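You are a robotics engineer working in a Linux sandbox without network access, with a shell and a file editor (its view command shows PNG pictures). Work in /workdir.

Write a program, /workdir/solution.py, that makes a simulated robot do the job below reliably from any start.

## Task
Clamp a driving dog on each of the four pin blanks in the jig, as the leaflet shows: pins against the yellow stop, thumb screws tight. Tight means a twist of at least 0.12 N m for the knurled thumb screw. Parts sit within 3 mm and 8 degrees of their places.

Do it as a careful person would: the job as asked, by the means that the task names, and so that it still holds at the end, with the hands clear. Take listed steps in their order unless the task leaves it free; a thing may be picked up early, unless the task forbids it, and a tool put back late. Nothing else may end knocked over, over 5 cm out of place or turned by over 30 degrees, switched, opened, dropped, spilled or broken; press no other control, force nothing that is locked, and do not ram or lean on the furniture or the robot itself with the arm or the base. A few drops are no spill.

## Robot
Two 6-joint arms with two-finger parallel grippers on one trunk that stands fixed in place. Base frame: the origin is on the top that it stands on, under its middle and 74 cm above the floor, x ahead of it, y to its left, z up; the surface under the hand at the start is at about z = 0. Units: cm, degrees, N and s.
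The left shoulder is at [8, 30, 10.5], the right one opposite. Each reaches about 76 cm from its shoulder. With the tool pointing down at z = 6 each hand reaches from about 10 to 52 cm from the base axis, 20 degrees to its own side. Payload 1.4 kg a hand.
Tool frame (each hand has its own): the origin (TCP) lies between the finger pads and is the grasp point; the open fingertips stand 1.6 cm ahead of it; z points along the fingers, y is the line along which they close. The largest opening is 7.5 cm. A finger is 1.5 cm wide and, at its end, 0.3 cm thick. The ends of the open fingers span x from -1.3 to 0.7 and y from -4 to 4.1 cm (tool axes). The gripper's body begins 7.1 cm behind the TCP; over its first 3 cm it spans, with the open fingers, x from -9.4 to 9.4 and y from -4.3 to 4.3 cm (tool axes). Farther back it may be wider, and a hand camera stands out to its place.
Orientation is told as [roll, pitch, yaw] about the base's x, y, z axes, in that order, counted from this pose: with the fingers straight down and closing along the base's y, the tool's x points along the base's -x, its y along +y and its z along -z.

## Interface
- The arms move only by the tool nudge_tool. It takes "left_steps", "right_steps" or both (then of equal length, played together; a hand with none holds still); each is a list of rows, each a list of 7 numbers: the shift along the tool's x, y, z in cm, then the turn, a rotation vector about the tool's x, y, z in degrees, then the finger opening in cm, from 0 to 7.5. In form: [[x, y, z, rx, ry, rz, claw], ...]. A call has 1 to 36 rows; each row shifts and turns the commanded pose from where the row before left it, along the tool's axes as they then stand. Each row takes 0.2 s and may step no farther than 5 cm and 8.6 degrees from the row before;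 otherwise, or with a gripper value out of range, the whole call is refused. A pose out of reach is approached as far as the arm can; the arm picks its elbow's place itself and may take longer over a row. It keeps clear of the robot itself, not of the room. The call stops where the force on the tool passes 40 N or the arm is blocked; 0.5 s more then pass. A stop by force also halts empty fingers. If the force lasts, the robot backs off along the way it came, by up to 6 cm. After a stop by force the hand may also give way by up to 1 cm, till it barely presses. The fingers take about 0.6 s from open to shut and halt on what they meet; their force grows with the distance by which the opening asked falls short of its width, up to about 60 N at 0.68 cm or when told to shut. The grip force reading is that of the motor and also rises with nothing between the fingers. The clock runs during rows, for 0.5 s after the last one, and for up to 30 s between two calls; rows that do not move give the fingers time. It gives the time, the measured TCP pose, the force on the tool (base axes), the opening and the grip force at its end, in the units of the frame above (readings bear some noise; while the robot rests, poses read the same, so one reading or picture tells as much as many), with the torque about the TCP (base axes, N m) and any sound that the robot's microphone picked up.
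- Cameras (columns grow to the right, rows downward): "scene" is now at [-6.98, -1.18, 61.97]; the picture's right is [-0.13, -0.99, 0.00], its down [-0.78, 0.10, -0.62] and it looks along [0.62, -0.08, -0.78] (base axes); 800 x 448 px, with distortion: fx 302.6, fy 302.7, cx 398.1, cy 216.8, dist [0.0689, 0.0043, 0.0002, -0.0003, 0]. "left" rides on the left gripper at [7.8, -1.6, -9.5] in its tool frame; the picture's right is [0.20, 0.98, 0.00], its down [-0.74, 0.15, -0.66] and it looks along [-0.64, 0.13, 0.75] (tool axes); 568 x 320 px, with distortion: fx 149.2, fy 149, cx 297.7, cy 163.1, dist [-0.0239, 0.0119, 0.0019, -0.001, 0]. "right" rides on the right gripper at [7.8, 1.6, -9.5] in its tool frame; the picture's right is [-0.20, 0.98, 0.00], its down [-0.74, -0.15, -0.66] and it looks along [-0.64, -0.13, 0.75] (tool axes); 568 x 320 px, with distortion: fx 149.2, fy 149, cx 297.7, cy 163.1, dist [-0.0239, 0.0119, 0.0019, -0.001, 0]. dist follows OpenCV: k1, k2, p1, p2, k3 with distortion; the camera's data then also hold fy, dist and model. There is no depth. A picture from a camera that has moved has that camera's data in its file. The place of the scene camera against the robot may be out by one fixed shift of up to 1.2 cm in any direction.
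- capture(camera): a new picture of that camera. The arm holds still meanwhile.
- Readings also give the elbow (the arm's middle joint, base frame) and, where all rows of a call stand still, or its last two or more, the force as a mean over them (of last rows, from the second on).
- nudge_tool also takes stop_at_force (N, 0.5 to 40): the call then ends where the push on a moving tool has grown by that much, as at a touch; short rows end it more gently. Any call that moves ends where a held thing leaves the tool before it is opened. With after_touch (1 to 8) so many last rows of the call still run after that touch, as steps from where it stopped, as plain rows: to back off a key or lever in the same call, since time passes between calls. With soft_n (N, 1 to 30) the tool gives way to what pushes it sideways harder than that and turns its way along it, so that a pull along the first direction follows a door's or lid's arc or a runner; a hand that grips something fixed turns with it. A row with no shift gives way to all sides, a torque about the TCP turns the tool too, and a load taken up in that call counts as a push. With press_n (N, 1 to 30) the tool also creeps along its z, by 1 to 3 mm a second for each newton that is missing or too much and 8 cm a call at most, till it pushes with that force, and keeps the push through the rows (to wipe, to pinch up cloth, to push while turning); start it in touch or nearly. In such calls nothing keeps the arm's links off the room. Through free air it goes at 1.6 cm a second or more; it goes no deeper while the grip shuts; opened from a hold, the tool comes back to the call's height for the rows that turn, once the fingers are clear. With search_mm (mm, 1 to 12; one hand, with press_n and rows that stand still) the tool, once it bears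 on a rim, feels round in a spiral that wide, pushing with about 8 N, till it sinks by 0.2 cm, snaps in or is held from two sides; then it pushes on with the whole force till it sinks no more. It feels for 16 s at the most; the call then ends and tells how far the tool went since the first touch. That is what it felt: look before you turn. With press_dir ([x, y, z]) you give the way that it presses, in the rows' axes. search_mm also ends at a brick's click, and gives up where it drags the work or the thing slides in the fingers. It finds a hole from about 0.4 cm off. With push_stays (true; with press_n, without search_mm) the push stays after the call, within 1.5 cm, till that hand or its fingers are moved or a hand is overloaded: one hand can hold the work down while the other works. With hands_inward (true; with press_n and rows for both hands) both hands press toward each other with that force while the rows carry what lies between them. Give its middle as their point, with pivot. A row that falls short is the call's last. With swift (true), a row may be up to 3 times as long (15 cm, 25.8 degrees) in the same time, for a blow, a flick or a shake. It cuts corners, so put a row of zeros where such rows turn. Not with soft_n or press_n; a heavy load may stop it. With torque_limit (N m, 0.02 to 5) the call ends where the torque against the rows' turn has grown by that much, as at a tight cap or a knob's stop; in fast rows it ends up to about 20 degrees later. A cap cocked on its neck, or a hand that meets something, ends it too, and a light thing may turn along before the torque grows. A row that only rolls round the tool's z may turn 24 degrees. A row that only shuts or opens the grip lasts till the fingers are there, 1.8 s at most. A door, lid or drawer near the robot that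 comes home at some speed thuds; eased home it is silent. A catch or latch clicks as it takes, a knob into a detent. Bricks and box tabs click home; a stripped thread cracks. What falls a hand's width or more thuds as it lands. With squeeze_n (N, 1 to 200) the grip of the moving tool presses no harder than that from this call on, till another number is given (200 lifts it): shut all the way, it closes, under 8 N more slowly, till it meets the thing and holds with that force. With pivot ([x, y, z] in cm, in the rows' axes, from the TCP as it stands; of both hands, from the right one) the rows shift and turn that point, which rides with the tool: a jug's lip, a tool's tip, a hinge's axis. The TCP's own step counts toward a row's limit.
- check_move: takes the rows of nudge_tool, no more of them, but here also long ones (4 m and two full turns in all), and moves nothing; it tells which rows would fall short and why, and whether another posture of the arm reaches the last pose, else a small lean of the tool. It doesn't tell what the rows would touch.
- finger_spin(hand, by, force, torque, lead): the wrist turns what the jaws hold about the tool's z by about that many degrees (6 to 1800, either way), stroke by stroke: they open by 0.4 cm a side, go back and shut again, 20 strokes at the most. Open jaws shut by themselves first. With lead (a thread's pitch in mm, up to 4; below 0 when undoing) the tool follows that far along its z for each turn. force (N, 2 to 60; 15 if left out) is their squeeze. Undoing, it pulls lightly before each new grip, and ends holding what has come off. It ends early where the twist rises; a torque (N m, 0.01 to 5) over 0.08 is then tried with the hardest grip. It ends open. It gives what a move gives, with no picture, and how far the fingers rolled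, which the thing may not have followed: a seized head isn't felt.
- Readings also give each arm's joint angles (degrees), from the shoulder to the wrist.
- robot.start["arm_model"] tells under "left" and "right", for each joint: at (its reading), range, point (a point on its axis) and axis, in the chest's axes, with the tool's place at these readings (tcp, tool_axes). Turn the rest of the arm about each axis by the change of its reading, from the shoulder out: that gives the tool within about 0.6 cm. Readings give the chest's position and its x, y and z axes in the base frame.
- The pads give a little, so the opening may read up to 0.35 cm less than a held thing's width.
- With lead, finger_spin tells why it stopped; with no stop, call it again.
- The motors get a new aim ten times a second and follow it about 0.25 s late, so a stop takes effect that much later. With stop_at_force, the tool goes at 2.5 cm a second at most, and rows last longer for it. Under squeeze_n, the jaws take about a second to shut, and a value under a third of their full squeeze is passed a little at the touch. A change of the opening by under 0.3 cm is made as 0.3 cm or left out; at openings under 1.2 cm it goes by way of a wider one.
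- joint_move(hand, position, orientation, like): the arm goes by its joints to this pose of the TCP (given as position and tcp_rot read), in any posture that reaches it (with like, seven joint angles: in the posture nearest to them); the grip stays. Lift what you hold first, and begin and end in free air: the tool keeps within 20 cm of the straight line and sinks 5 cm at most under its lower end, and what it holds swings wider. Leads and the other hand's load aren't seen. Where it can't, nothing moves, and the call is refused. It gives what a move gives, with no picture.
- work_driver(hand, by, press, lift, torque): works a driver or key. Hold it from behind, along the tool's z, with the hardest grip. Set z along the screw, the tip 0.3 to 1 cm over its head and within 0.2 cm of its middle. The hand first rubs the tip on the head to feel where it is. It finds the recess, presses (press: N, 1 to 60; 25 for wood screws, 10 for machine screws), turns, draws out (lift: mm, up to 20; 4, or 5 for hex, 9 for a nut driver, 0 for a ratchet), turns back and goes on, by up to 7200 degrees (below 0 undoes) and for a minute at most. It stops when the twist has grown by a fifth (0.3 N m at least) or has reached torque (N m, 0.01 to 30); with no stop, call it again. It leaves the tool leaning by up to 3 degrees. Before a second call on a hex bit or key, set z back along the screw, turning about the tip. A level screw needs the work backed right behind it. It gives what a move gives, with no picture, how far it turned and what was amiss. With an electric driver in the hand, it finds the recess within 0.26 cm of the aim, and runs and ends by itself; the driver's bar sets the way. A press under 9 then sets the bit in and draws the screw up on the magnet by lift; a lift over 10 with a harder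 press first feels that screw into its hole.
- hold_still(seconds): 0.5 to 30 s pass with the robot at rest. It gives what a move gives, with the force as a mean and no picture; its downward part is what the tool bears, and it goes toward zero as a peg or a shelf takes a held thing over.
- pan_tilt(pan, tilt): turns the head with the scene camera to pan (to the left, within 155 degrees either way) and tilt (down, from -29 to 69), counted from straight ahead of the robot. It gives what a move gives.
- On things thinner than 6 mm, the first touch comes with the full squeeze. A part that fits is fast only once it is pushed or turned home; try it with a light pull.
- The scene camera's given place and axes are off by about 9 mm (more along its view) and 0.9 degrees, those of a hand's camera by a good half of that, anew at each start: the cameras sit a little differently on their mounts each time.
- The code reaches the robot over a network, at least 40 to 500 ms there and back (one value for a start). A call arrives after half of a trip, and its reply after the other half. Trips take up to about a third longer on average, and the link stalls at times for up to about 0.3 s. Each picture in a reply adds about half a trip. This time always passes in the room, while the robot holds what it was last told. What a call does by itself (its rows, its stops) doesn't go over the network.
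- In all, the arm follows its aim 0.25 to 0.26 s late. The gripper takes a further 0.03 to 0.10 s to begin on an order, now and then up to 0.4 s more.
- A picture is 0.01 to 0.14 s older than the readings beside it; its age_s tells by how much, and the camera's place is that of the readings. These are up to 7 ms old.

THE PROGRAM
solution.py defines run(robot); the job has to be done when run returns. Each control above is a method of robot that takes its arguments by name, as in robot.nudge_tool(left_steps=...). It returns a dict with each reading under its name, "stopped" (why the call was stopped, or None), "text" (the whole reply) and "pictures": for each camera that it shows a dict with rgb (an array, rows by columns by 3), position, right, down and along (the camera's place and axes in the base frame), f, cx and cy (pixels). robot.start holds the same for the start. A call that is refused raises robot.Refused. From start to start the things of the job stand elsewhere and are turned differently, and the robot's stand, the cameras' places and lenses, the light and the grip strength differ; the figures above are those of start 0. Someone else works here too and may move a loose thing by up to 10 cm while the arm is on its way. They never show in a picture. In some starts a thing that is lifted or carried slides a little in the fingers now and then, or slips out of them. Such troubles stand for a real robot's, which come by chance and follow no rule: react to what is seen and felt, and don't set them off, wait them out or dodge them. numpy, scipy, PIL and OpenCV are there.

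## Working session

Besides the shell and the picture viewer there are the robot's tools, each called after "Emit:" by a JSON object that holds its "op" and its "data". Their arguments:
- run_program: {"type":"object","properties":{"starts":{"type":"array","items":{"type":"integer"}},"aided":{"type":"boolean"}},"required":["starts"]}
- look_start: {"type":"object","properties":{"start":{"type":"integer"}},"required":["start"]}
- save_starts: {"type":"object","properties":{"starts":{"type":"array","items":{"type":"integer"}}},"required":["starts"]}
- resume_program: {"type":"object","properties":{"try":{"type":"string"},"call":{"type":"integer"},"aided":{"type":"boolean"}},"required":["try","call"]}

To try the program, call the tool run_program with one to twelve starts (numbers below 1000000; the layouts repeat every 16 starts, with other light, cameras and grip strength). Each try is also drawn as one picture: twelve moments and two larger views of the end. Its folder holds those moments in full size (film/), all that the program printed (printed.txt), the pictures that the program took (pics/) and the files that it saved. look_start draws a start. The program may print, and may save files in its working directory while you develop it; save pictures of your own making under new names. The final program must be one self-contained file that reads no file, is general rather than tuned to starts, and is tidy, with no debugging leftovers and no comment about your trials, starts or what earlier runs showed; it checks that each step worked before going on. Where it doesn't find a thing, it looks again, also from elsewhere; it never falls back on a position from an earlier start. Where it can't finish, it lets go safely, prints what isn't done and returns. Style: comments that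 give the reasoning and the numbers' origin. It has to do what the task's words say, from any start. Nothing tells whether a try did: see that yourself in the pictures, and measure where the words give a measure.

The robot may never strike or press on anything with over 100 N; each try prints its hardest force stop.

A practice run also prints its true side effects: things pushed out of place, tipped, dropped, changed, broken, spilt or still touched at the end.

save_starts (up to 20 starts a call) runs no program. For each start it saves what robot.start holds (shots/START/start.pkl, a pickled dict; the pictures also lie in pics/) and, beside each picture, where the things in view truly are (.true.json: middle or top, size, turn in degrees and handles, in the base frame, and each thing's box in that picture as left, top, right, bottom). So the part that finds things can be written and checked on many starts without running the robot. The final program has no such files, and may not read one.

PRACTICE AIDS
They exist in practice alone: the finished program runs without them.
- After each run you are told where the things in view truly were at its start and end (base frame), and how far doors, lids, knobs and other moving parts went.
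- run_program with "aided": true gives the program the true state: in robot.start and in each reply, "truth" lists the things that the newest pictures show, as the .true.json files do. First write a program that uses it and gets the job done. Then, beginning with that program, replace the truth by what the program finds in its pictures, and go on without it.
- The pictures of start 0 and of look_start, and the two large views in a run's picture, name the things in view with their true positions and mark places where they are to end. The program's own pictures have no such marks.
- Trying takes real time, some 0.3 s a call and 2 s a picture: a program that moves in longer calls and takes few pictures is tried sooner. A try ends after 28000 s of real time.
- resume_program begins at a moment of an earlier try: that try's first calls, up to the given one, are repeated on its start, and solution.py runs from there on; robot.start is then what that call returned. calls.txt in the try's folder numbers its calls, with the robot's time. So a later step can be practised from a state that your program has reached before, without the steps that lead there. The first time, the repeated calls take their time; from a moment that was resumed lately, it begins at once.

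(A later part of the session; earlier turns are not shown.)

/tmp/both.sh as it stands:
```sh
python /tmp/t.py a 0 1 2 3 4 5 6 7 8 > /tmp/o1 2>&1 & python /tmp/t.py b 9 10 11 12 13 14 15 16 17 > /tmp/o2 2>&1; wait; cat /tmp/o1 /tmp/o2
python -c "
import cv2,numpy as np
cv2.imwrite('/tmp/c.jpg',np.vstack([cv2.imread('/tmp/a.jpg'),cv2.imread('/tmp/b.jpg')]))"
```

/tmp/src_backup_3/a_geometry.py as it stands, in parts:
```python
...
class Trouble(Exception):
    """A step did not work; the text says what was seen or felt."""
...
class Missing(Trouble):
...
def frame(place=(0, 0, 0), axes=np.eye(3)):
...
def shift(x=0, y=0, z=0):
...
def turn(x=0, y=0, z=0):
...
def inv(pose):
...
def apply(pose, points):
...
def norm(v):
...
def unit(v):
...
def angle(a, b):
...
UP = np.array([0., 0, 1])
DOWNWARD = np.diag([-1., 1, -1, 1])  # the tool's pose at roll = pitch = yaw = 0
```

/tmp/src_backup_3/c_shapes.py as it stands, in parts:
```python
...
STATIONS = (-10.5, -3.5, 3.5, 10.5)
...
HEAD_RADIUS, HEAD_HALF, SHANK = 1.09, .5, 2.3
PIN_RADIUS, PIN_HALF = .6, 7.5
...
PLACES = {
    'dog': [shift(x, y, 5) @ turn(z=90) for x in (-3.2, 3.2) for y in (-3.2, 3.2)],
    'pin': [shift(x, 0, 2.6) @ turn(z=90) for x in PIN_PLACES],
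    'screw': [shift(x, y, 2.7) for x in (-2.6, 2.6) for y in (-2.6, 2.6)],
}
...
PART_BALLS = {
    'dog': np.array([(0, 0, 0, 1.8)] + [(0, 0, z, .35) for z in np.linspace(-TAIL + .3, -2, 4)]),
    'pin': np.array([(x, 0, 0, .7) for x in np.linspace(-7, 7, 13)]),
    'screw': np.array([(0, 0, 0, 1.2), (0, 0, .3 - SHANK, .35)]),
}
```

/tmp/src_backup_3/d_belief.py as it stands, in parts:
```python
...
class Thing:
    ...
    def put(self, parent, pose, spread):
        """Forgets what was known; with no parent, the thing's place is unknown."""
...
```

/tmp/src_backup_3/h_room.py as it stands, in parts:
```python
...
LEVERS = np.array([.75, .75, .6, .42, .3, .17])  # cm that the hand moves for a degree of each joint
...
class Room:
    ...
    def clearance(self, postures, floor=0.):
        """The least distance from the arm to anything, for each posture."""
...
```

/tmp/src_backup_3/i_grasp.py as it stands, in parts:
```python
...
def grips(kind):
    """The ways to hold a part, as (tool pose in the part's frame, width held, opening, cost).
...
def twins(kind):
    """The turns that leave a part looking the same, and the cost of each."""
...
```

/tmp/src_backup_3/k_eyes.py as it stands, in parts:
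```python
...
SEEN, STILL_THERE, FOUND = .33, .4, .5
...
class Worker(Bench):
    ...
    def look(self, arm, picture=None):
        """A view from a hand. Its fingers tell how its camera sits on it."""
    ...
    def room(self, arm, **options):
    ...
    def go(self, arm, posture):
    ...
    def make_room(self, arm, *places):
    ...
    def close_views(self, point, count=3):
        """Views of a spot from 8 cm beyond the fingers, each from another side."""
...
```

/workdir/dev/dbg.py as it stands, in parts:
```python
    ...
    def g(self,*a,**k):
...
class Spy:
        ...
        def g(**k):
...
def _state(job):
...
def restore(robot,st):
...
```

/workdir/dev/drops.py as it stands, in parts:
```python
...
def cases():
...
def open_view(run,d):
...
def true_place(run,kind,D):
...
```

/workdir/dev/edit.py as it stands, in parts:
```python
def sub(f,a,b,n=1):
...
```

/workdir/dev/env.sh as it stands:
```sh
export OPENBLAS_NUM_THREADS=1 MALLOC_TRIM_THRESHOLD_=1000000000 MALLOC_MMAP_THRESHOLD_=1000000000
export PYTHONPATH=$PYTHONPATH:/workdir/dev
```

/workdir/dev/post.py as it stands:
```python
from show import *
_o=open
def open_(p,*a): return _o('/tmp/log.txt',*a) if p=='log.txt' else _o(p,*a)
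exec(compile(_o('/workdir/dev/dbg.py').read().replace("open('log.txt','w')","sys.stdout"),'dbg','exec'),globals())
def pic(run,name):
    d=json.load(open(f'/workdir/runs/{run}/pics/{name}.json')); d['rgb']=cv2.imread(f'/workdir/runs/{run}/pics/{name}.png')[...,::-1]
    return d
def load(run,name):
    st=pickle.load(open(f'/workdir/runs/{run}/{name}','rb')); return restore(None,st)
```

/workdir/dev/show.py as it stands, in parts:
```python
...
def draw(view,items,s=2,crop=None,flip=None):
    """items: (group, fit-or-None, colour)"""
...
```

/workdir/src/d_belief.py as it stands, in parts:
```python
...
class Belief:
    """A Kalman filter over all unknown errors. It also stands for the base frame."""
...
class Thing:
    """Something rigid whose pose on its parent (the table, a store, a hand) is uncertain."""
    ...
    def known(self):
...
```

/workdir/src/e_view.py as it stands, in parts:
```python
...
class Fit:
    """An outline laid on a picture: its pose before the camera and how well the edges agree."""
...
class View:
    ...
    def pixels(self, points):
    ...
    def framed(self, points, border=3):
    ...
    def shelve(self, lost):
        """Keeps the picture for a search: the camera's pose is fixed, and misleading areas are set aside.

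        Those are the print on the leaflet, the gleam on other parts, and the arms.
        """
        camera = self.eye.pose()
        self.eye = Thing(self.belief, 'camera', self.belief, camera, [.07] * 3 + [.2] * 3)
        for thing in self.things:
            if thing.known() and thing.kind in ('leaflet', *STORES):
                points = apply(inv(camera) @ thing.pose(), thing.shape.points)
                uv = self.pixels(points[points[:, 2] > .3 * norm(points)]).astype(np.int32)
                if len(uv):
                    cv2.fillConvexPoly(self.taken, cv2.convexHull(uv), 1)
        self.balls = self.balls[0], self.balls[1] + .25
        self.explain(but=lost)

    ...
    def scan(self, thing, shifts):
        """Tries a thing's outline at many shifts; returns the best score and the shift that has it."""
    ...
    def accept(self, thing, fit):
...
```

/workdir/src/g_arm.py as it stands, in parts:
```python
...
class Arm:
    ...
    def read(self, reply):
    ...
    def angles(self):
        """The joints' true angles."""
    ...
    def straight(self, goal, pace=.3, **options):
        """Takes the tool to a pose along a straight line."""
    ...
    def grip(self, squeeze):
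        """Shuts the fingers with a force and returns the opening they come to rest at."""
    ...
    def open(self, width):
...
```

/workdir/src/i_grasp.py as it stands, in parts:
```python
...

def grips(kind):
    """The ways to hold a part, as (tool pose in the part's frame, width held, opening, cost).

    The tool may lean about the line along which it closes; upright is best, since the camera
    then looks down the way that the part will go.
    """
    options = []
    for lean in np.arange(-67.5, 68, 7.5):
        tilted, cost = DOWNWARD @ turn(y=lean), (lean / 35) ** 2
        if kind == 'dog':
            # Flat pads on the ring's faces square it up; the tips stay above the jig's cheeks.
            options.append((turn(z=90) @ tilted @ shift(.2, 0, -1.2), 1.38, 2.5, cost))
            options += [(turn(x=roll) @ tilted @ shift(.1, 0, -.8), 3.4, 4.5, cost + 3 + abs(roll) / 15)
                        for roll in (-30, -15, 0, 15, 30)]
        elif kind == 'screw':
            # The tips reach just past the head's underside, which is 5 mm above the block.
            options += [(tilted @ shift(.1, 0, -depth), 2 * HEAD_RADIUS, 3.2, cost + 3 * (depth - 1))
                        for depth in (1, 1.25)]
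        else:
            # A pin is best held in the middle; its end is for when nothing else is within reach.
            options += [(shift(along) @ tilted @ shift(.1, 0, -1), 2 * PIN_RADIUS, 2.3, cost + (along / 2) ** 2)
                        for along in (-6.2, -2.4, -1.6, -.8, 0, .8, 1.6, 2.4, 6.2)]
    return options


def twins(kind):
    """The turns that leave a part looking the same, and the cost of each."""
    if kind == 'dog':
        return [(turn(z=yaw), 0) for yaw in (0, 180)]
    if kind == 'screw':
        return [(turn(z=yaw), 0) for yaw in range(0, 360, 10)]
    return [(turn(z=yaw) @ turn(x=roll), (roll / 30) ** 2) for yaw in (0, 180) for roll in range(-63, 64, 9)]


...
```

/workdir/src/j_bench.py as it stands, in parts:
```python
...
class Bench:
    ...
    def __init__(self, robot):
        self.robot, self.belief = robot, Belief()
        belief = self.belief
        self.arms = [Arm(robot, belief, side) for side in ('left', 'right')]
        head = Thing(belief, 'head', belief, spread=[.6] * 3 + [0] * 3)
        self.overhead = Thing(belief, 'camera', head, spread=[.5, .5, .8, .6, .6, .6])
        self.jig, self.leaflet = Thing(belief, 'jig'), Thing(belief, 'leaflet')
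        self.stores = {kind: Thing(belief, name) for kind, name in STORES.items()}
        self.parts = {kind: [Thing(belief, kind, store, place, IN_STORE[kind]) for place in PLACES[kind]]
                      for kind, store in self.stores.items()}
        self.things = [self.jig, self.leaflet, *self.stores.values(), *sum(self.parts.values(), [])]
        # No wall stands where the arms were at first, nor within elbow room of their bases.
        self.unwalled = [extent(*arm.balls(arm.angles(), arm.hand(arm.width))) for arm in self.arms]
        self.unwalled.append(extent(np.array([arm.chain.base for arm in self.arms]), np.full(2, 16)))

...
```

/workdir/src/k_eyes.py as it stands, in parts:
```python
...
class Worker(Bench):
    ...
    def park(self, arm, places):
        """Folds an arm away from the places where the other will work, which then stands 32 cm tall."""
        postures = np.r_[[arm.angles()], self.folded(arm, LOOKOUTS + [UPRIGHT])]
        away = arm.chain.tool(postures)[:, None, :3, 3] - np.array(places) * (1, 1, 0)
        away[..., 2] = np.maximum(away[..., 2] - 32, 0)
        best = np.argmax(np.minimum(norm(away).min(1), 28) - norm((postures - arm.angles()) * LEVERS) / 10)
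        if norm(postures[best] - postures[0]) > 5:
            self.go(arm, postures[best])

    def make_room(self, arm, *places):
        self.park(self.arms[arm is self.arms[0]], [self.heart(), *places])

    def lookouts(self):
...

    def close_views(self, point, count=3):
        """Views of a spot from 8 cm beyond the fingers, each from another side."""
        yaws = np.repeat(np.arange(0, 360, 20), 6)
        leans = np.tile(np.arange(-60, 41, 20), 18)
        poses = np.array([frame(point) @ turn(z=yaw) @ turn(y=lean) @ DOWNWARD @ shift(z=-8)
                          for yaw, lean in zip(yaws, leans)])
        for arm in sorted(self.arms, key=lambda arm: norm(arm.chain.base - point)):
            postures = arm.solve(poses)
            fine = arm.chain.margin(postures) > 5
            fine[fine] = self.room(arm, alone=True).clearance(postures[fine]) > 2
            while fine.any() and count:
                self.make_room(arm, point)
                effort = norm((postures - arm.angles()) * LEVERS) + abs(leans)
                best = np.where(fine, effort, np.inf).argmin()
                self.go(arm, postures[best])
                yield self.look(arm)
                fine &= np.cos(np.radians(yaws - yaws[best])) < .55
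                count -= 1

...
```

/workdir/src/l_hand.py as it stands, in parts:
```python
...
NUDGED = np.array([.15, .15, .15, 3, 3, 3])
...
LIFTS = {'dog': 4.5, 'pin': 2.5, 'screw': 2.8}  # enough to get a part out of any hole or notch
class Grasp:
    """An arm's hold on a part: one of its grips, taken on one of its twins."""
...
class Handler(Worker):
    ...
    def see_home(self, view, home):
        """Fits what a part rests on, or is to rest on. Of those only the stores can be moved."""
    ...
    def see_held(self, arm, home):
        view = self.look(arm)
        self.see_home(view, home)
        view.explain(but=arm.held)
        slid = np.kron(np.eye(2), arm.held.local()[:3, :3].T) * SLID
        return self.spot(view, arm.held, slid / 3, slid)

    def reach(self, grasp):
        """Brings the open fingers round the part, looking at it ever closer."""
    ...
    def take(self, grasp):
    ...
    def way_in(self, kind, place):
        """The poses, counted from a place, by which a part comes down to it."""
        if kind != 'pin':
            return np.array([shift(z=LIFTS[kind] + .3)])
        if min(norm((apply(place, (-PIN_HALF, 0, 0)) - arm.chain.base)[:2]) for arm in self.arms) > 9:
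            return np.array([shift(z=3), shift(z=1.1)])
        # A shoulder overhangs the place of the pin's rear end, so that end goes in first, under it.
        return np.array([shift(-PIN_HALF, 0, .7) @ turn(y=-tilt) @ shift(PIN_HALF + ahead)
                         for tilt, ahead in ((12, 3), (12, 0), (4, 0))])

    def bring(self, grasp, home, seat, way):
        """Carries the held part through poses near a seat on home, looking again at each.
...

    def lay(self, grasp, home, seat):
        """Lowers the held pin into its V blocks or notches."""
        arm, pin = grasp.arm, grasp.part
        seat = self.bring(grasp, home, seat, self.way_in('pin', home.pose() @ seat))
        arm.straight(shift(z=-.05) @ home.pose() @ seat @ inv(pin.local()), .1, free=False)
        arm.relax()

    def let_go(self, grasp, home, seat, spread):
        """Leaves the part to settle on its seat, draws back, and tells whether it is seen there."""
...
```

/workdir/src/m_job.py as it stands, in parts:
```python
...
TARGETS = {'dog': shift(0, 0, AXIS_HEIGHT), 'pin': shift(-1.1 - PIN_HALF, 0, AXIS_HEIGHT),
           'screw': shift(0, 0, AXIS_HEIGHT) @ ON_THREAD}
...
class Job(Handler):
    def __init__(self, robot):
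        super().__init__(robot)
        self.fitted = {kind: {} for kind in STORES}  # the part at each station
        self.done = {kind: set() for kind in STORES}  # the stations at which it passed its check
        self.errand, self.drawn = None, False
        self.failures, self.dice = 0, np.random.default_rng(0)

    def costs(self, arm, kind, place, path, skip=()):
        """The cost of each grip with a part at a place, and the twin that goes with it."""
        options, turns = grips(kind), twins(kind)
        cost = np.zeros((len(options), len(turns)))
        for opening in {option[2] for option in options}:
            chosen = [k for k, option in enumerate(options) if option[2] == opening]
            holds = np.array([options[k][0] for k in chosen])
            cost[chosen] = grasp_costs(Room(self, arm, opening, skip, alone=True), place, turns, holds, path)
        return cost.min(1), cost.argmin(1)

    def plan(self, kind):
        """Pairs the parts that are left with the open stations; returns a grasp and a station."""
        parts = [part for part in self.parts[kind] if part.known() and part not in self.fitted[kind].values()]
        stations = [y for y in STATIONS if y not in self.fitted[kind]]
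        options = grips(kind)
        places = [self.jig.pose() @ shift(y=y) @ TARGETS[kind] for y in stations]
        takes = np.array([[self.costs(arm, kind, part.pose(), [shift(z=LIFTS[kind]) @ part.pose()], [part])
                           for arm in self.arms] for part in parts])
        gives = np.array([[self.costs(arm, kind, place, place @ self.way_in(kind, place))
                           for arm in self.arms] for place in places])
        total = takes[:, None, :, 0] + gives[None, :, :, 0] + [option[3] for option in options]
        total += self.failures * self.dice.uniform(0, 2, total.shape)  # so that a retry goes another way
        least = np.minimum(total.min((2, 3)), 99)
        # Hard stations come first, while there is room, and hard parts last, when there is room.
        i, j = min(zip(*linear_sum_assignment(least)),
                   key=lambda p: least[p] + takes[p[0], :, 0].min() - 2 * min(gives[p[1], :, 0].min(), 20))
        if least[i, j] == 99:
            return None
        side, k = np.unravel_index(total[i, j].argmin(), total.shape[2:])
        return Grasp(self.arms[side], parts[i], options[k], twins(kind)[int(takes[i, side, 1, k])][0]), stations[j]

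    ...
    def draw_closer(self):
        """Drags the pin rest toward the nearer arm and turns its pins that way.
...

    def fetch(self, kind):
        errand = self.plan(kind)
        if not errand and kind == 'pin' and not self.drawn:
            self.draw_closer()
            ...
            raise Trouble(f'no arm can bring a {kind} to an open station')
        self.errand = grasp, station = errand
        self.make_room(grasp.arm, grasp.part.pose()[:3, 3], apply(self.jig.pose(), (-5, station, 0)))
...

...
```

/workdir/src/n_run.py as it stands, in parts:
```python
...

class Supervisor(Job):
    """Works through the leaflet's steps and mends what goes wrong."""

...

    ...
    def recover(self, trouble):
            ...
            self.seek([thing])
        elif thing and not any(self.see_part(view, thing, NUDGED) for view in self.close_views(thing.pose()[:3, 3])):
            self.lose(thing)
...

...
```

View /tmp/c.jpg

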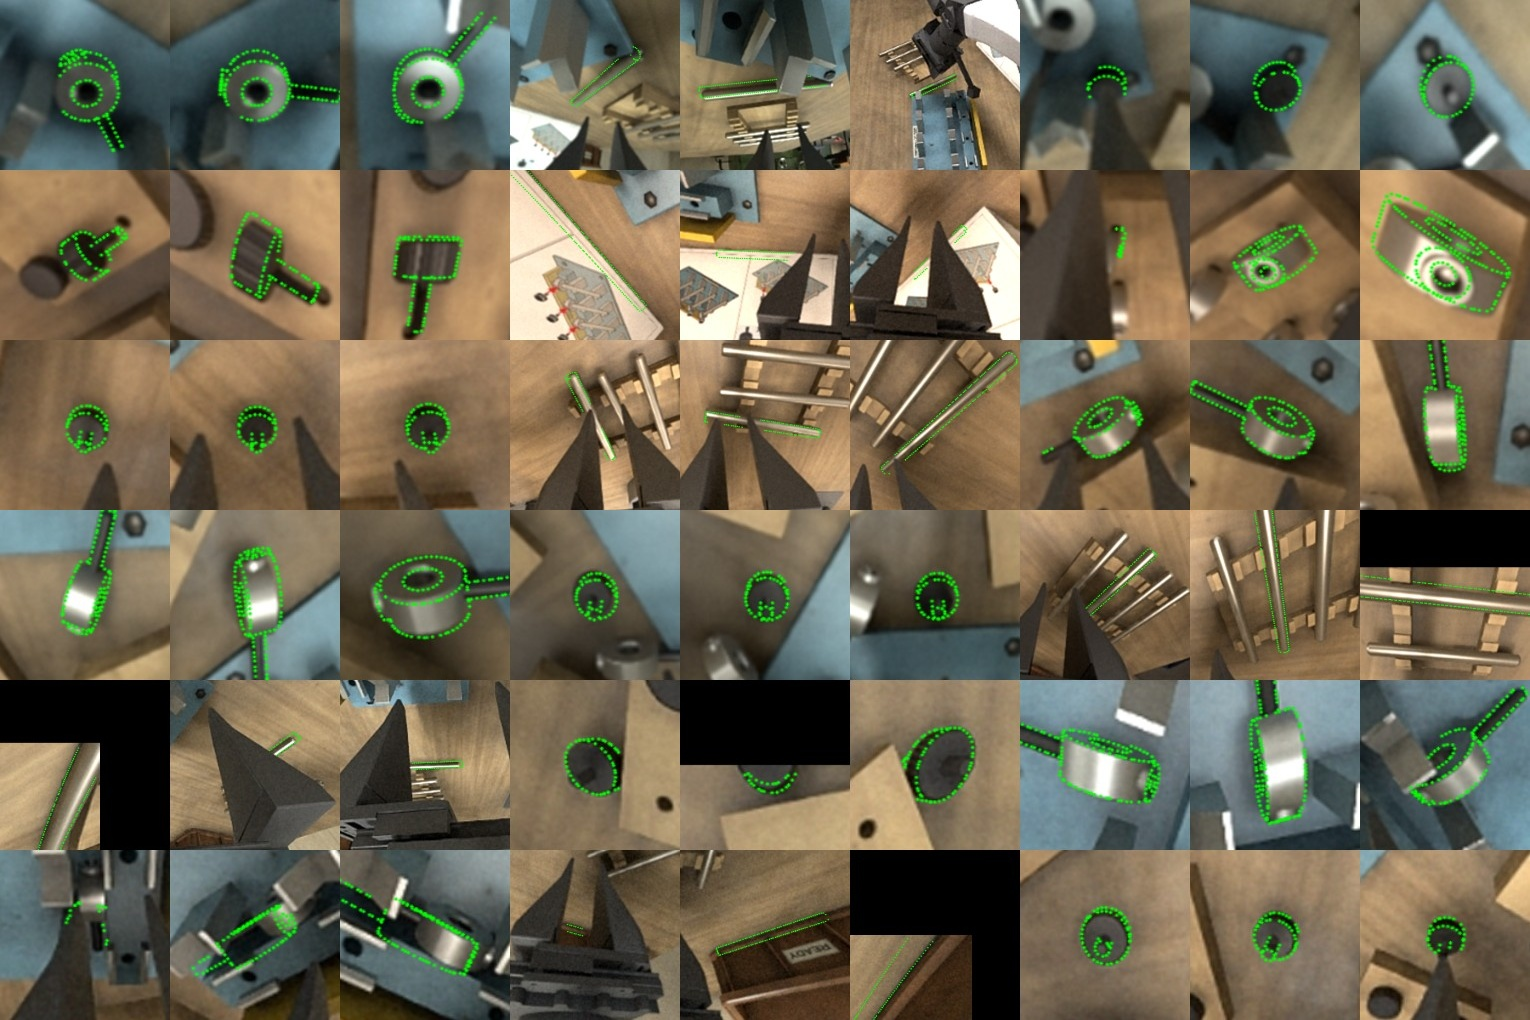

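```bash
cd /workdir; . dev/env.sh; cat > /tmp/e.py <<'E'
from edit import sub
sub('e_view.py','''                points = apply(inv(camera) @ thing.pose(), thing.shape.points)
''','''                middle = thing.shape.hull[0][:3, 3]
                points = apply(inv(camera) @ thing.pose(), middle + 1.13 * (thing.shape.points - middle))
''')
s=open('/workdir/src/i_grasp.py').read()
a,b=s.index('def grips'),s.index('def twins')
s=s[:a]+'''def grips(kind, loose=False):
    """The ways to hold a part, as (tool pose in the part's frame, width held, opening, cost).

    The tool may lean about the line along which it closes; upright is best, since the camera
    then looks down the way that the part will go. A loose part may have to be taken from any
    side, and by the fingers' very ends or corners, as there is no room under it.
    """
    options, most = [], 180 if loose else 67.5
    ends = [(shift(x, 0, -depth), 6 * abs(x - .1) + 1) for x, depth in ((.1, 1.25), (-.25, 1.3), (.5, 1.3))] * loose
    for lean in np.arange(-most, most + 1, 7.5):
        tilted, cost = DOWNWARD @ turn(y=lean), (lean / 35) ** 2
        if kind == 'dog':
            # Flat pads on the ring's faces square it up; the tips stay above the jig's cheeks.
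            options.append((turn(z=90) @ tilted @ shift(.2, 0, -1.2), 1.38, 2.5, cost))
            options += [(turn(x=roll) @ tilted @ end, 3.4, 4.5, cost + more + 3 + abs(roll) / 15)
                        for roll in (-30, -15, 0, 15, 30) for end, more in [(shift(.1, 0, -.8), 0)] + ends]
        elif kind == 'screw':
            # The tips reach just past the head's underside, which is 5 mm above the block.
            options += [(tilted @ end, 2 * HEAD_RADIUS, 3.2, cost + more)
                        for end, more in [(shift(.1, 0, -1), 0), (shift(.1, 0, -1.25), .75)] + ends[1:]]
        elif abs(lean) < 70:
            # A pin is best held in the middle; its end is for when nothing else is within reach.
            options += [(shift(along) @ tilted @ end, 2 * PIN_RADIUS, 2.3, cost + more + (along / 2) ** 2)
                        for along in (-6.2, -2.4, -1.6, -.8, 0, .8, 1.6, 2.4, 6.2)
                        for end, more in [(shift(.1, 0, -1), 0)] + ends]
    return options


'''+s[b:]
open('/workdir/src/i_grasp.py','w').write(s)

sub('m_job.py','''    def costs(self, arm, kind, place, path, skip=()):
        """The cost of each grip with a part at a place, and the twin that goes with it."""
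        options, turns = grips(kind), twins(kind)
        cost''','''    def costs(self, arm, options, turns, place, path, skip=()):
        """The cost of each grip with a part at a place, and the turn that goes with it."""
        cost''')
s=open('/workdir/src/m_job.py').read()
a,b=s.index('    def plan(self'),s.index('        total = takes')
s=s[:a]+'''    def takes(self, part, options):
        """For each arm, the cost of lifting a part with each grip, and the twin that goes with it."""
        lifted = shift(z=LIFTS[part.kind]) @ part.pose()
        return [self.costs(arm, options, twins(part.kind), part.pose(), [lifted], [part]) for arm in self.arms]

    def gives(self, kind, options):
        """For each open station and each arm, the cost of putting a part in with each grip."""
        places = [self.jig.pose() @ shift(y=y) @ TARGETS[kind] for y in STATIONS if y not in self.fitted[kind]]
        return np.array([[self.costs(arm, options, twins(kind), place, place @ self.way_in(kind, place))
                          for arm in self.arms] for place in places])

    def plan(self, parts):
        """Pairs parts with the open stations; returns a grasp and a station for the first pair."""
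        kind = parts[0].kind
        stations = [y for y in STATIONS if y not in self.fitted[kind]]
        options = grips(kind, parts[0].parent is self.belief)
        takes, gives = np.array([self.takes(part, options) for part in parts]), self.gives(kind, options)
'''+s[b:]
a,b=s.index('    def fetch(self'),s.index('        self.errand = grasp, station')
s=s[:a]+'''    def errand_for(self, kind):
        parts = [part for part in self.parts[kind] if part.parent is self.stores[kind]]
        errand = self.plan(parts)
        if not errand and kind == 'pin' and not self.drawn:
            self.draw_closer()
            errand = self.plan(parts)
        return errand

    def fetch(self, kind):
        errand = self.errand_for(kind)
        if not errand:
            raise Trouble(f'no arm can bring a {kind} to an open station')
'''+s[b:]
open('/workdir/src/m_job.py','w').write(s)

sub('l_hand.py','''        view = self.look(arm)
        self.see_home(view, home)
''','''        if arm.width < .5:
            raise Trouble(f'the {arm.held.kind} has slipped out')
        view = self.look(arm)
        self.see_home(view, home)
''')
sub('l_hand.py','''    def lay(self, grasp, home, seat):
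        """Lowers the held pin into its V blocks or notches."""
        arm, pin = grasp.arm, grasp.part
        seat = self.bring(grasp, home, seat, self.way_in('pin', home.pose() @ seat))
        arm.straight(shift(z=-.05) @ home.pose() @ seat @ inv(pin.local()), .1, free=False)
''','''    def lay(self, grasp, home, seat):
        """Lowers the held part onto a seat: V blocks, notches or the table."""
        arm, part = grasp.arm, grasp.part
        seat = self.bring(grasp, home, seat, self.way_in(part.kind, home.pose() @ seat))
        arm.straight(shift(z=-.05) @ home.pose() @ seat @ inv(part.local()), .1, free=False)
''')
sub('l_hand.py','''            return np.array([shift(z=LIFTS[kind] + .3)])
''','''            return np.array([inv(place) @ shift(z=LIFTS[kind] + .3) @ place])
''')
# wider views for the hunt
s=open('/workdir/src/k_eyes.py').read()
s=s.replace('''    def close_views(self, point, count=3):
        """Views of a spot from 8 cm beyond the fingers, each from another side."""''','''    def close_views(self, point, count):
        """Views of a spot from 11 cm beyond the open fingers, each from another side."""''')
s=s.replace("@ DOWNWARD @ shift(z=-8)","@ DOWNWARD @ shift(-1.5, 0, -11)")
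s=s.replace('''                self.go(arm, postures[best])
                yield self.look(arm)
''','''                self.go(arm, postures[best])
                if not arm.held and self.room(arm).clearance(arm.angles()[None])[0] > 3:
                    arm.open(7.5)
                yield self.look(arm)
''')
s=s.replace("effort = norm((postures - arm.angles()) * LEVERS) + abs(leans)","effort = norm((postures - arm.angles()) * LEVERS) + abs(leans) + self.dice.uniform(0, 20, len(leans))")
open('/workdir/src/k_eyes.py','w').write(s)
sub('m_job.py','''        self.errand, self.drawn = None, False
        self.failures, self.dice = 0, np.random.default_rng(0)
''','''        self.errand, self.drawn, self.failures = None, False, 0
''')
sub('j_bench.py','''        self.robot, self.belief = robot, Belief()
''','''        self.robot, self.belief, self.dice = robot, Belief(), np.random.default_rng(0)
''')
sub('n_run.py','class Supervisor(Job)','class Supervisor(Finder)')
sub('n_run.py','self.close_views(thing.pose()[:3, 3]))','self.close_views(thing.pose()[:3, 3], 2))')
E
python /tmp/e.py
cat > src/m_loose.py <<'E'
# ------------------------------------------------------------------------ parts that have fallen

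def all_round(rest, count, span=360):
    return [turn(z=yaw) @ rest for yaw in np.arange(count) * span / count]


def grid(reach, spacing):
    steps = np.arange(-reach, reach + .01, spacing)
    return np.array([(x, y, 0) for x in steps for y in steps])


# How a part comes to rest on a level surface: a dog on its rim and tail, on its face or with its
# tail in a hole; a screw on its side or on its head.
ON_RIM, ON_FACE = shift(z=1.72) @ turn(x=71), shift(z=.69) @ turn(y=90)
ON_SIDE, ON_HEAD = shift(z=HEAD_RADIUS) @ turn(x=90), shift(z=HEAD_HALF) @ turn(x=180)
RESTS = {'dog': all_round(ON_RIM, 15) + all_round(ON_FACE, 12) + all_round(shift(z=2.5), 6, 180),
         'screw': all_round(ON_SIDE, 12) + [ON_HEAD], 'pin': all_round(shift(z=PIN_RADIUS), 24, 180)}
ASTRAY = {'dog': (.5, .5, .5, 12, 12, 12), 'screw': (.5, .5, .5, 12, 12, 12), 'pin': (1, .5, 1, 0, 6, 4)}
# How a part is laid down so that it can be taken the right way up. A screw that is tipped from
# its head by more than 58 degrees falls onto its side.
LAID = {'dog': [ON_RIM, ON_FACE], 'screw': [ON_SIDE, shift(z=1.3) @ turn(x=108), ON_HEAD], 'pin': RESTS['pin'][:1]}


class Finder(Job):
    """Finds a part that has fallen, and gets it into a pose from which it can be fitted."""

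    def level(self, points):
        """The height of the highest thing under any of the points."""
        tops = [0]
        for thing in (self.jig, *self.stores.values()):
            local = apply(inv(thing.pose()), points)
            for middle, half, _ in thing.shape.bounds:
                size = abs(middle[:3, :3]) @ half
                if (abs(local - middle[:3, 3]) < size)[:, :2].all(1).any():
                    tops.append(middle[2, 3] + size[2])
        return max(tops)

    def guesses(self, view, part, point):
        """The poses about a point at which a lost part fits one picture best."""
        shifts, rough, fits, poses = grid(2, .2), [], [], []
        body = PART_BALLS[part.kind][PART_BALLS[part.kind][:, 2] == 0, :3]
        for tile in point * (1, 1, 0) + grid(16, 4):
            if norm(tile - point) < 17 and view.framed(apply(inv(view.eye.pose()), tile)):
                for rest in RESTS[part.kind]:
                    pose = frame(tile + UP * self.level(apply(frame(tile) @ rest, body))) @ rest
                    part.put(self.belief, pose, 0)
                    score, aside = view.scan(part, shifts)
                    rough.append((score, frame(aside) @ pose))
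        for _, pose in sorted(rough, key=lambda guess: -guess[0])[:50]:
            part.put(self.belief, pose, ASTRAY[part.kind])
            fits.append(view.fit([part]))
        part.parent = None
        for fit in sorted(fits, key=Fit.merit, reverse=True):
            pose = view.eye.pose() @ fit.pose
            if fit.quality > FOUND and all(norm((pose - other)[:3] @ (1, 0, 1, 1)) > .5 for other in poses):
                poses.append(pose)
        return poses[:12]

    def support(self, views, part, pose):
        """Each picture's count of edges for a part near a pose, beyond chance, and the pose they agree on."""
        for _ in range(2):  # the second round judges the pose that the first has found
            kept = self.belief.x.copy(), self.belief.cov.copy()
            part.put(self.belief, pose, ASTRAY[part.kind])
            merits = np.zeros(len(views))
            for k, view in enumerate(views):
                fit = view.fit([part])
                merits[k] = (fit.quality - STILL_THERE) * fit.count
                if merits[k] > 0:
                    view.accept(part, fit)
            pose, part.parent = part.pose(), None
            self.belief.x, self.belief.cov = kept
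        balls = PART_BALLS[part.kind]
        sunk = (apply(pose, balls[:, :3])[:, 2] < .2 * balls[:, 3] - .2).any()
        return merits * (not sunk), pose

    def hunt(self, part):
        """Looks for a lost part about its last place, till three pictures agree on where it lies."""
        kind, hint = part.kind, part.nominal[:3, 3] * (1, 1, 0) + UP
        seats = [self.stores[kind].pose() @ place for place in PLACES[kind]]
        seats += [self.jig.pose() @ shift(y=y) @ TARGETS[kind] for y in STATIONS if y not in self.fitted[kind]]
        views, poses, point = [], [], hint
        for _ in range(5):
            for view in self.close_views(point, 2):
                self.see_home(view, self.belief)
                view.shelve(part)
                views = [view, *views[:5]]
                poses += self.guesses(view, part, point)
            judged = sorted((self.support(views, part, pose) for pose in poses + seats),
                            key=lambda pair: (norm(pair[1][:3, 3] - hint) / 4) ** 2 - pair[0].sum())
            (merits, pose), poses = judged[0], [pose for _, pose in judged[:10]]
            if (merits > 5).sum() > 2 and merits.sum() > 24:
                if kind == 'pin':  # its grips are counted from its top
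                    along, across = pose[:3, 0], unit(np.cross(UP, pose[:3, 0]))
                    pose = frame(pose[:3, 3], np.c_[along, across, np.cross(along, across)])
                return part.put(self.belief, pose, NUDGED)
            promising = merits.sum() > 8 and norm(pose[:3, 3] - point) > .5
            point = pose[:3, 3] if promising else apply(frame(hint) @ turn(z=self.dice.uniform(0, 360)), (15, 0, 0))
        part.put(None, frame(hint), 0)
        raise Trouble(f'the {kind} that was lost is not found')

    def free_spots(self, part):
        """Bare spots amid the things and the arms, where there is sure to be table; the nearest first."""
        stands = [self.jig, *self.stores.values()]
        corners = [thing.pose()[:3, 3] for thing in stands] + [arm.chain.base for arm in self.arms]
        spots = self.dice.dirichlet([.4] * len(corners), 300) @ corners * (1, 1, 0)
        free = np.min([norm((spots - arm.chain.base)[:, :2]) - 14 for arm in self.arms], 0)
        for thing in self.things:
            if thing.known() and thing is not part:
                middle, half, _ = thing.shape.hull
                outside = abs(apply(inv(thing.pose() @ middle), spots)) - half
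                free = np.minimum(free, norm(np.maximum(outside, 0)))
        needed = min(norm(PART_BALLS[part.kind][:, :3]).max() + 3, np.sort(free)[-6])
        return sorted(spots[free >= needed], key=lambda spot: norm(spot - part.pose()[:3, 3]))[::3][:8]

    def stopover(self, part):
        """A grasp on a loose part, and a pose on the table to lay it in so that it can then be fitted."""
        kind, options, start = part.kind, grips(part.kind, True), part.pose()
        takes, choices = np.array(self.takes(part, options)), []
        extra = np.array([option[3] for option in options])
        onward = self.gives(kind, options)[:, :, 0].min(0) + extra
        for spot in self.free_spots(part):
            for seat in [frame(spot) @ pose for rest in LAID[kind] for pose in all_round(rest, 8)]:
                path, there = [shift(z=LIFTS[kind]) @ seat], np.full((2, 2, len(options)), np.inf)
                for side, arm in enumerate(self.arms):
                    # Only the best few grips on either leg are worth trying there.
                    chosen = np.r_[np.argsort(takes[side, 0] + extra / 9)[:25], np.argsort(onward[side])[:60]]
                    there[side][:, chosen] = self.costs(arm, [options[k] for k in chosen], twins(kind), seat, path, [part])
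                first, second = takes[:, 0] + extra / 9 + there[:, 0], onward + there[:, 0]
                side, k = np.unravel_index(first.argmin(), first.shape)
                choices.append((first[side, k] + min(second.min(), 50) + self.dice.uniform(), side, k, seat))
            if min(choices)[0] < 20:
                break
        cost, side, k, seat = min(choices)
        if not np.isfinite(cost):
            raise Trouble(f'the {kind} lies where no hand gets at it, at {start[:3, 3].round().tolist()}')
        return Grasp(self.arms[side], part, options[k], twins(kind)[int(takes[side, 1, k])][0]), seat

    def errand_for(self, kind):
        """A loose part comes first, as it may lie in the way of the others."""
        for part in self.parts[kind]:
            if not part.known():
                self.hunt(part)
            if part.parent is self.belief:
                for _ in range(3):
                    errand = self.plan([part])
                    if errand:
                        return errand
                    grasp, seat = self.stopover(part)
                    self.make_room(grasp.arm, part.pose()[:3, 3], seat[:3, 3])
                    self.errand = grasp, None
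                    self.take(grasp)
                    self.lay(grasp, self.belief, seat)
                    if not self.let_go(grasp, self.belief, seat, np.array(ASTRAY[kind]) * .7):
                        raise Missing(part)
                return self.plan([part])
        return super().errand_for(kind)
E
sed -i 's/_wrap(Job,.plan.,lambda s,r,\*a,\*\*k:r and/_wrap(Job,"plan",lambda s,r,*a,**k:r and/' dev/dbg.py
cat > /tmp/t.py <<'E'
from drops import *
import post; post.log=lambda *a:None
C=cases(); sel=[int(a) for a in sys.argv[2:]] or range(len(C))
for n in sel:
    run,kind,D=C[n]; t=true_place(run,kind,D); c=np.array(t['centre'],float); row=f'{n} {run[4:]} {kind}:'
    V=[]; t0=time.time()
    J=load(run,D[-1][1]); part=[p for p in J.parts[kind] if not p.known()][0]
    for d in D[:3]:
        j,v=open_view(run,d); j.see_home(v,j.belief); p=[p for p in j.parts[kind] if not p.known()][0]; v.shelve(p)
        v.belief,v.things=J.belief,J.things; v.eye=Thing(J.belief,'camera',J.belief,v.eye.pose(),[.07]*3+[.2]*3); V.append(v)
    hint=(D[0][5][:3,3]+c)/2*(1,1,0)
    seats=[J.stores[kind].pose()@p for p in PLACES[kind]]
    G=[J.support(V,part,p) for p in seats+[p for v in V for p in J.guesses(v,part,hint)]]
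    G.sort(key=lambda g:(norm(g[1][:3,3]-hint)/4)**2-sum(g[0]))
    mid={'dog':(0,0,-1.35),'screw':(0,0,-.9),'pin':(0,0,0)}[kind]
    m,pose=G[0]; print(row,m.round(),'e',norm(apply(pose,mid)-c).round(1),'z',pose[2,3].round(2),'tilt',angle(pose[:3,0 if kind=='pin' else 2],UP).round(),f'{time.time()-t0:.0f}s',flush=True)
    if kind=='pin':
        along,across=pose[:3,0],unit(np.cross(UP,pose[:3,0])); pose=frame(pose[:3,3],np.c_[along,across,np.cross(along,across)])
    part.put(J.belief,pose,NUDGED); J.robot=None; pickle.dump(post._state(J),open(f'/tmp/found{n}.pkl','wb'))
E
sed -i '2,$d' /tmp/both.sh; bash /tmp/both.sh
```

```text
0 start0 dog: [13.  9. 15.] e 0.2 z 1.6 tilt 92.0 46s
1 start0 pin: [11. 25. 12.] e 1.1 z 0.18 tilt 90.0 50s
2 start0 screw: [ 5. -0.  8.] e 0.5 z 1.47 tilt 167.0 22s
3 start1 screw: [11. 10. 11.] e 0.8 z 2.76 tilt 85.0 21s
4 start1 pin: [ 6. 14. 32.] e 1.2 z 2.4 tilt 90.0 48s
5 start1 dog: [-0. 19. 43.] e 1.0 z 6.58 tilt 22.0 50s
6 start3 screw: [13.  9. 12.] e 1.2 z 0.9 tilt 179.0 27s
7 start3 pin: [ 6.  7. 30.] e 1.0 z 3.95 tilt 96.0 46s
8 start3 dog: [21. 27. 30.] e 1.2 z 1.62 tilt 88.0 51s
9 start4 dog: [19. 20. 22.] e 0.8 z 1.69 tilt 97.0 53s
10 start4 screw: [14. 16.  9.] e 0.8 z 0.78 tilt 179.0 27s
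11 start4 pin: [10. 28. 48.] e 0.7 z 2.4 tilt 90.0 47s
12 start5 pin: [31. 10.  8.] e 0.6 z 0.85 tilt 91.0 47s
13 start5 screw: [12.  9. 18.] e 0.7 z 0.71 tilt 178.0 24s
14 start5 dog: [39. 38. 33.] e 0.5 z 2.44 tilt 72.0 48s
15 start7 dog: [2. 1. 3.] e 2.9 z 6.42 tilt 19.0 50s
16 start7 pin: [11. 12. 18.] e 2.6 z 0.65 tilt 92.0 50s
17 start7 screw: [22. 10.  9.] e 0.5 z 0.9 tilt 173.0 28s
```

```bash
cd /workdir; . dev/env.sh; cat > /tmp/v.py <<'E'
from drops import *
import post; post.log=lambda *a:None
C=cases(); ims=[]
for n in (17,10):
    run,kind,D=C[n]; J=restore(None,pickle.load(open(f'/tmp/found{n}.pkl','rb'))); pose=[p for p in J.parts[kind] if p.parent is J.belief][0].pose()
    for d in D[:3]:
        j,v=open_view(run,d); j.see_home(v,j.belief); part=[p for p in j.parts[kind] if not p.known()][0]
        part.put(j.belief,pose,0); im=draw(v,[([part],None,(0,255,0))],8,flip=False); raw=draw(v,[],8,flip=False)
        u=(8*v.pixels(apply(inv(v.eye.pose()),pose[:3,3]))).astype(int); h=130
        ims+=[im[u[1]-h:u[1]+h,u[0]-h:u[0]+h],np.clip(raw[u[1]-h:u[1]+h,u[0]-h:u[0]+h]*2.,0,255).astype(np.uint8)]
        print(v.eye.pose()[:3,3]-pose[:3,3],[ (t.kind,t.pose()[2,3].round(2)) for t in (j.jig,*j.stores.values())])
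tile(ims,6)
E
python /tmp/v.py
```

```text
[-3.5   2.73 18.82] [('jig', np.float64(0.06)), ('dog block', np.float64(0.0)), ('pin rest', np.float64(-0.01)), ('screw block', np.float64(-0.02))]
[ 1.96  9.04 18.71] [('jig', np.float64(0.07)), ('dog block', np.float64(0.02)), ('pin rest', np.float64(-0.01)), ('screw block', np.float64(-0.03))]
[10.1   7.73 18.88] [('jig', np.float64(0.03)), ('dog block', np.float64(0.04)), ('pin rest', np.float64(-0.01)), ('screw block', np.float64(-0.01))]
[-5.55  5.8  19.7 ] [('jig', np.float64(0.02)), ('dog block', np.float64(-0.02)), ('pin rest', np.float64(-0.01)), ('screw block', np.float64(-0.02))]
[-5.76 -2.59 19.72] [('jig', np.float64(0.03)), ('dog block', np.float64(-0.03)), ('pin rest', np.float64(-0.01)), ('screw block', np.float64(-0.02))]
[ 1.2  -7.5  19.81] [('jig', np.float64(0.01)), ('dog block', np.float64(-0.03)), ('pin rest', np.float64(-0.01)), ('screw block', np.float64(0.01))]
```

View /tmp/a.jpg

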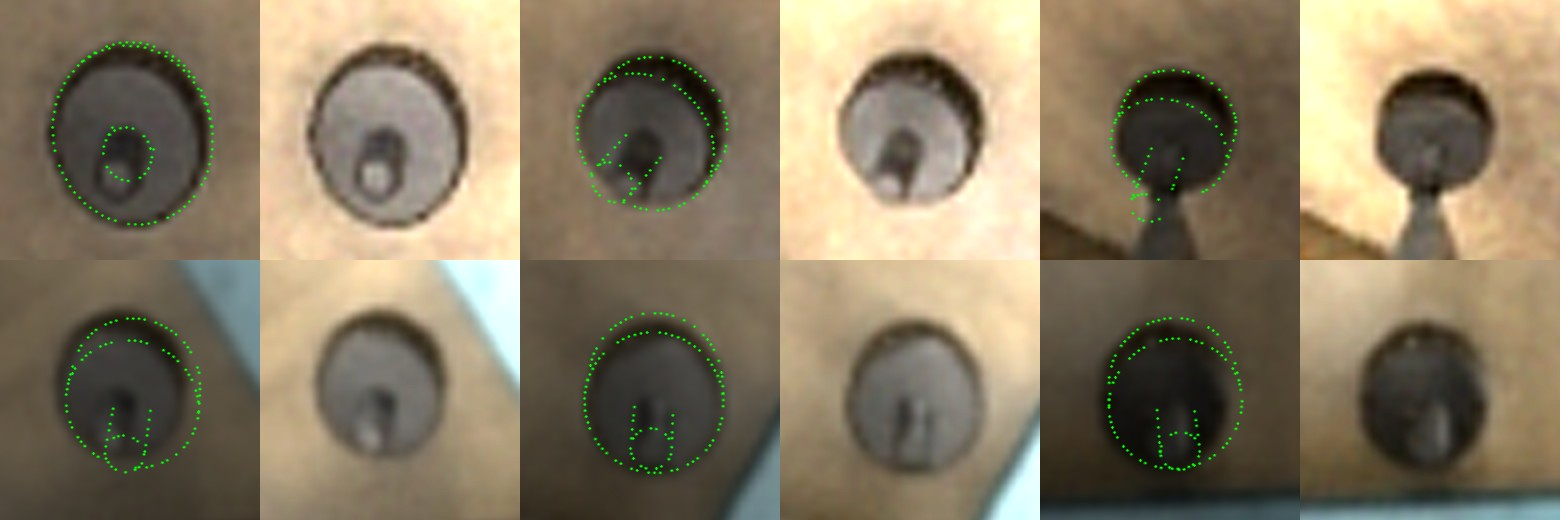

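```bash
cd /workdir; ls; wc -l src/*.py; ls dev; ls runs | tail -20
```

```text
__pycache__
dev
pics
runs
shots
solution.py
src
start0
v001.jpg
v002.jpg
v003.jpg
v004.jpg
v005.jpg
v006.jpg
v007.jpg
v008.jpg
v009.jpg
v010.jpg
v011.jpg
v012.jpg
v013.jpg
v014.jpg
v015.jpg
v016.jpg
v017.jpg
v018.jpg
v019.jpg
v020.jpg
v021.jpg
v022.jpg
v023.jpg
v024.jpg
v025.jpg
v026.jpg
v027.jpg
v028.jpg
v029.jpg
v030.jpg
v031.jpg
v032.jpg
v033.jpg
v034.jpg
v035.jpg
v036.jpg
v037.jpg
v038.jpg
v039.jpg
v040.jpg
v041.jpg
v042.jpg
v043.jpg
v044.jpg
v045.jpg
v046.jpg
v047.jpg
v048.jpg
v049.jpg
v050.jpg
v051.jpg
v052.jpg
v053.jpg
    87 src/a_geometry.py
   120 src/b_chain.py
   166 src/c_shapes.py
   106 src/d_belief.py
   248 src/e_view.py
   109 src/f_plan_view.py
   263 src/g_arm.py
   135 src/h_room.py
    75 src/i_grasp.py
    87 src/j_bench.py
   149 src/k_eyes.py
   179 src/l_hand.py
   260 src/m_job.py
   156 src/m_loose.py
   104 src/n_run.py
  2244 total
ba.py
base0.py
build.py
cal.py
ctx.sh
dbg.py
drops.py
dry.py
e1.py
e2.py
e3.py
edit.py
env.sh
fing.pkl
fing.py
kin0.py
layouts.py
lib.py
parts.py
post.py
sheet.py
show.py
stat.py
tail.sh
vis0.py
x1.py
x2.py
x3.py
x4.py
x5.py
x6.py
x7.py
x8.py
x9.py
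025_start104
025_start108
025_start110
025_start111
025_start112
025_start114
026_start0
026_start1
026_start2
026_start3
026_start4
026_start5
026_start6
026_start7
027_start0
027_start1
027_start3
027_start4
027_start5
027_start7
```

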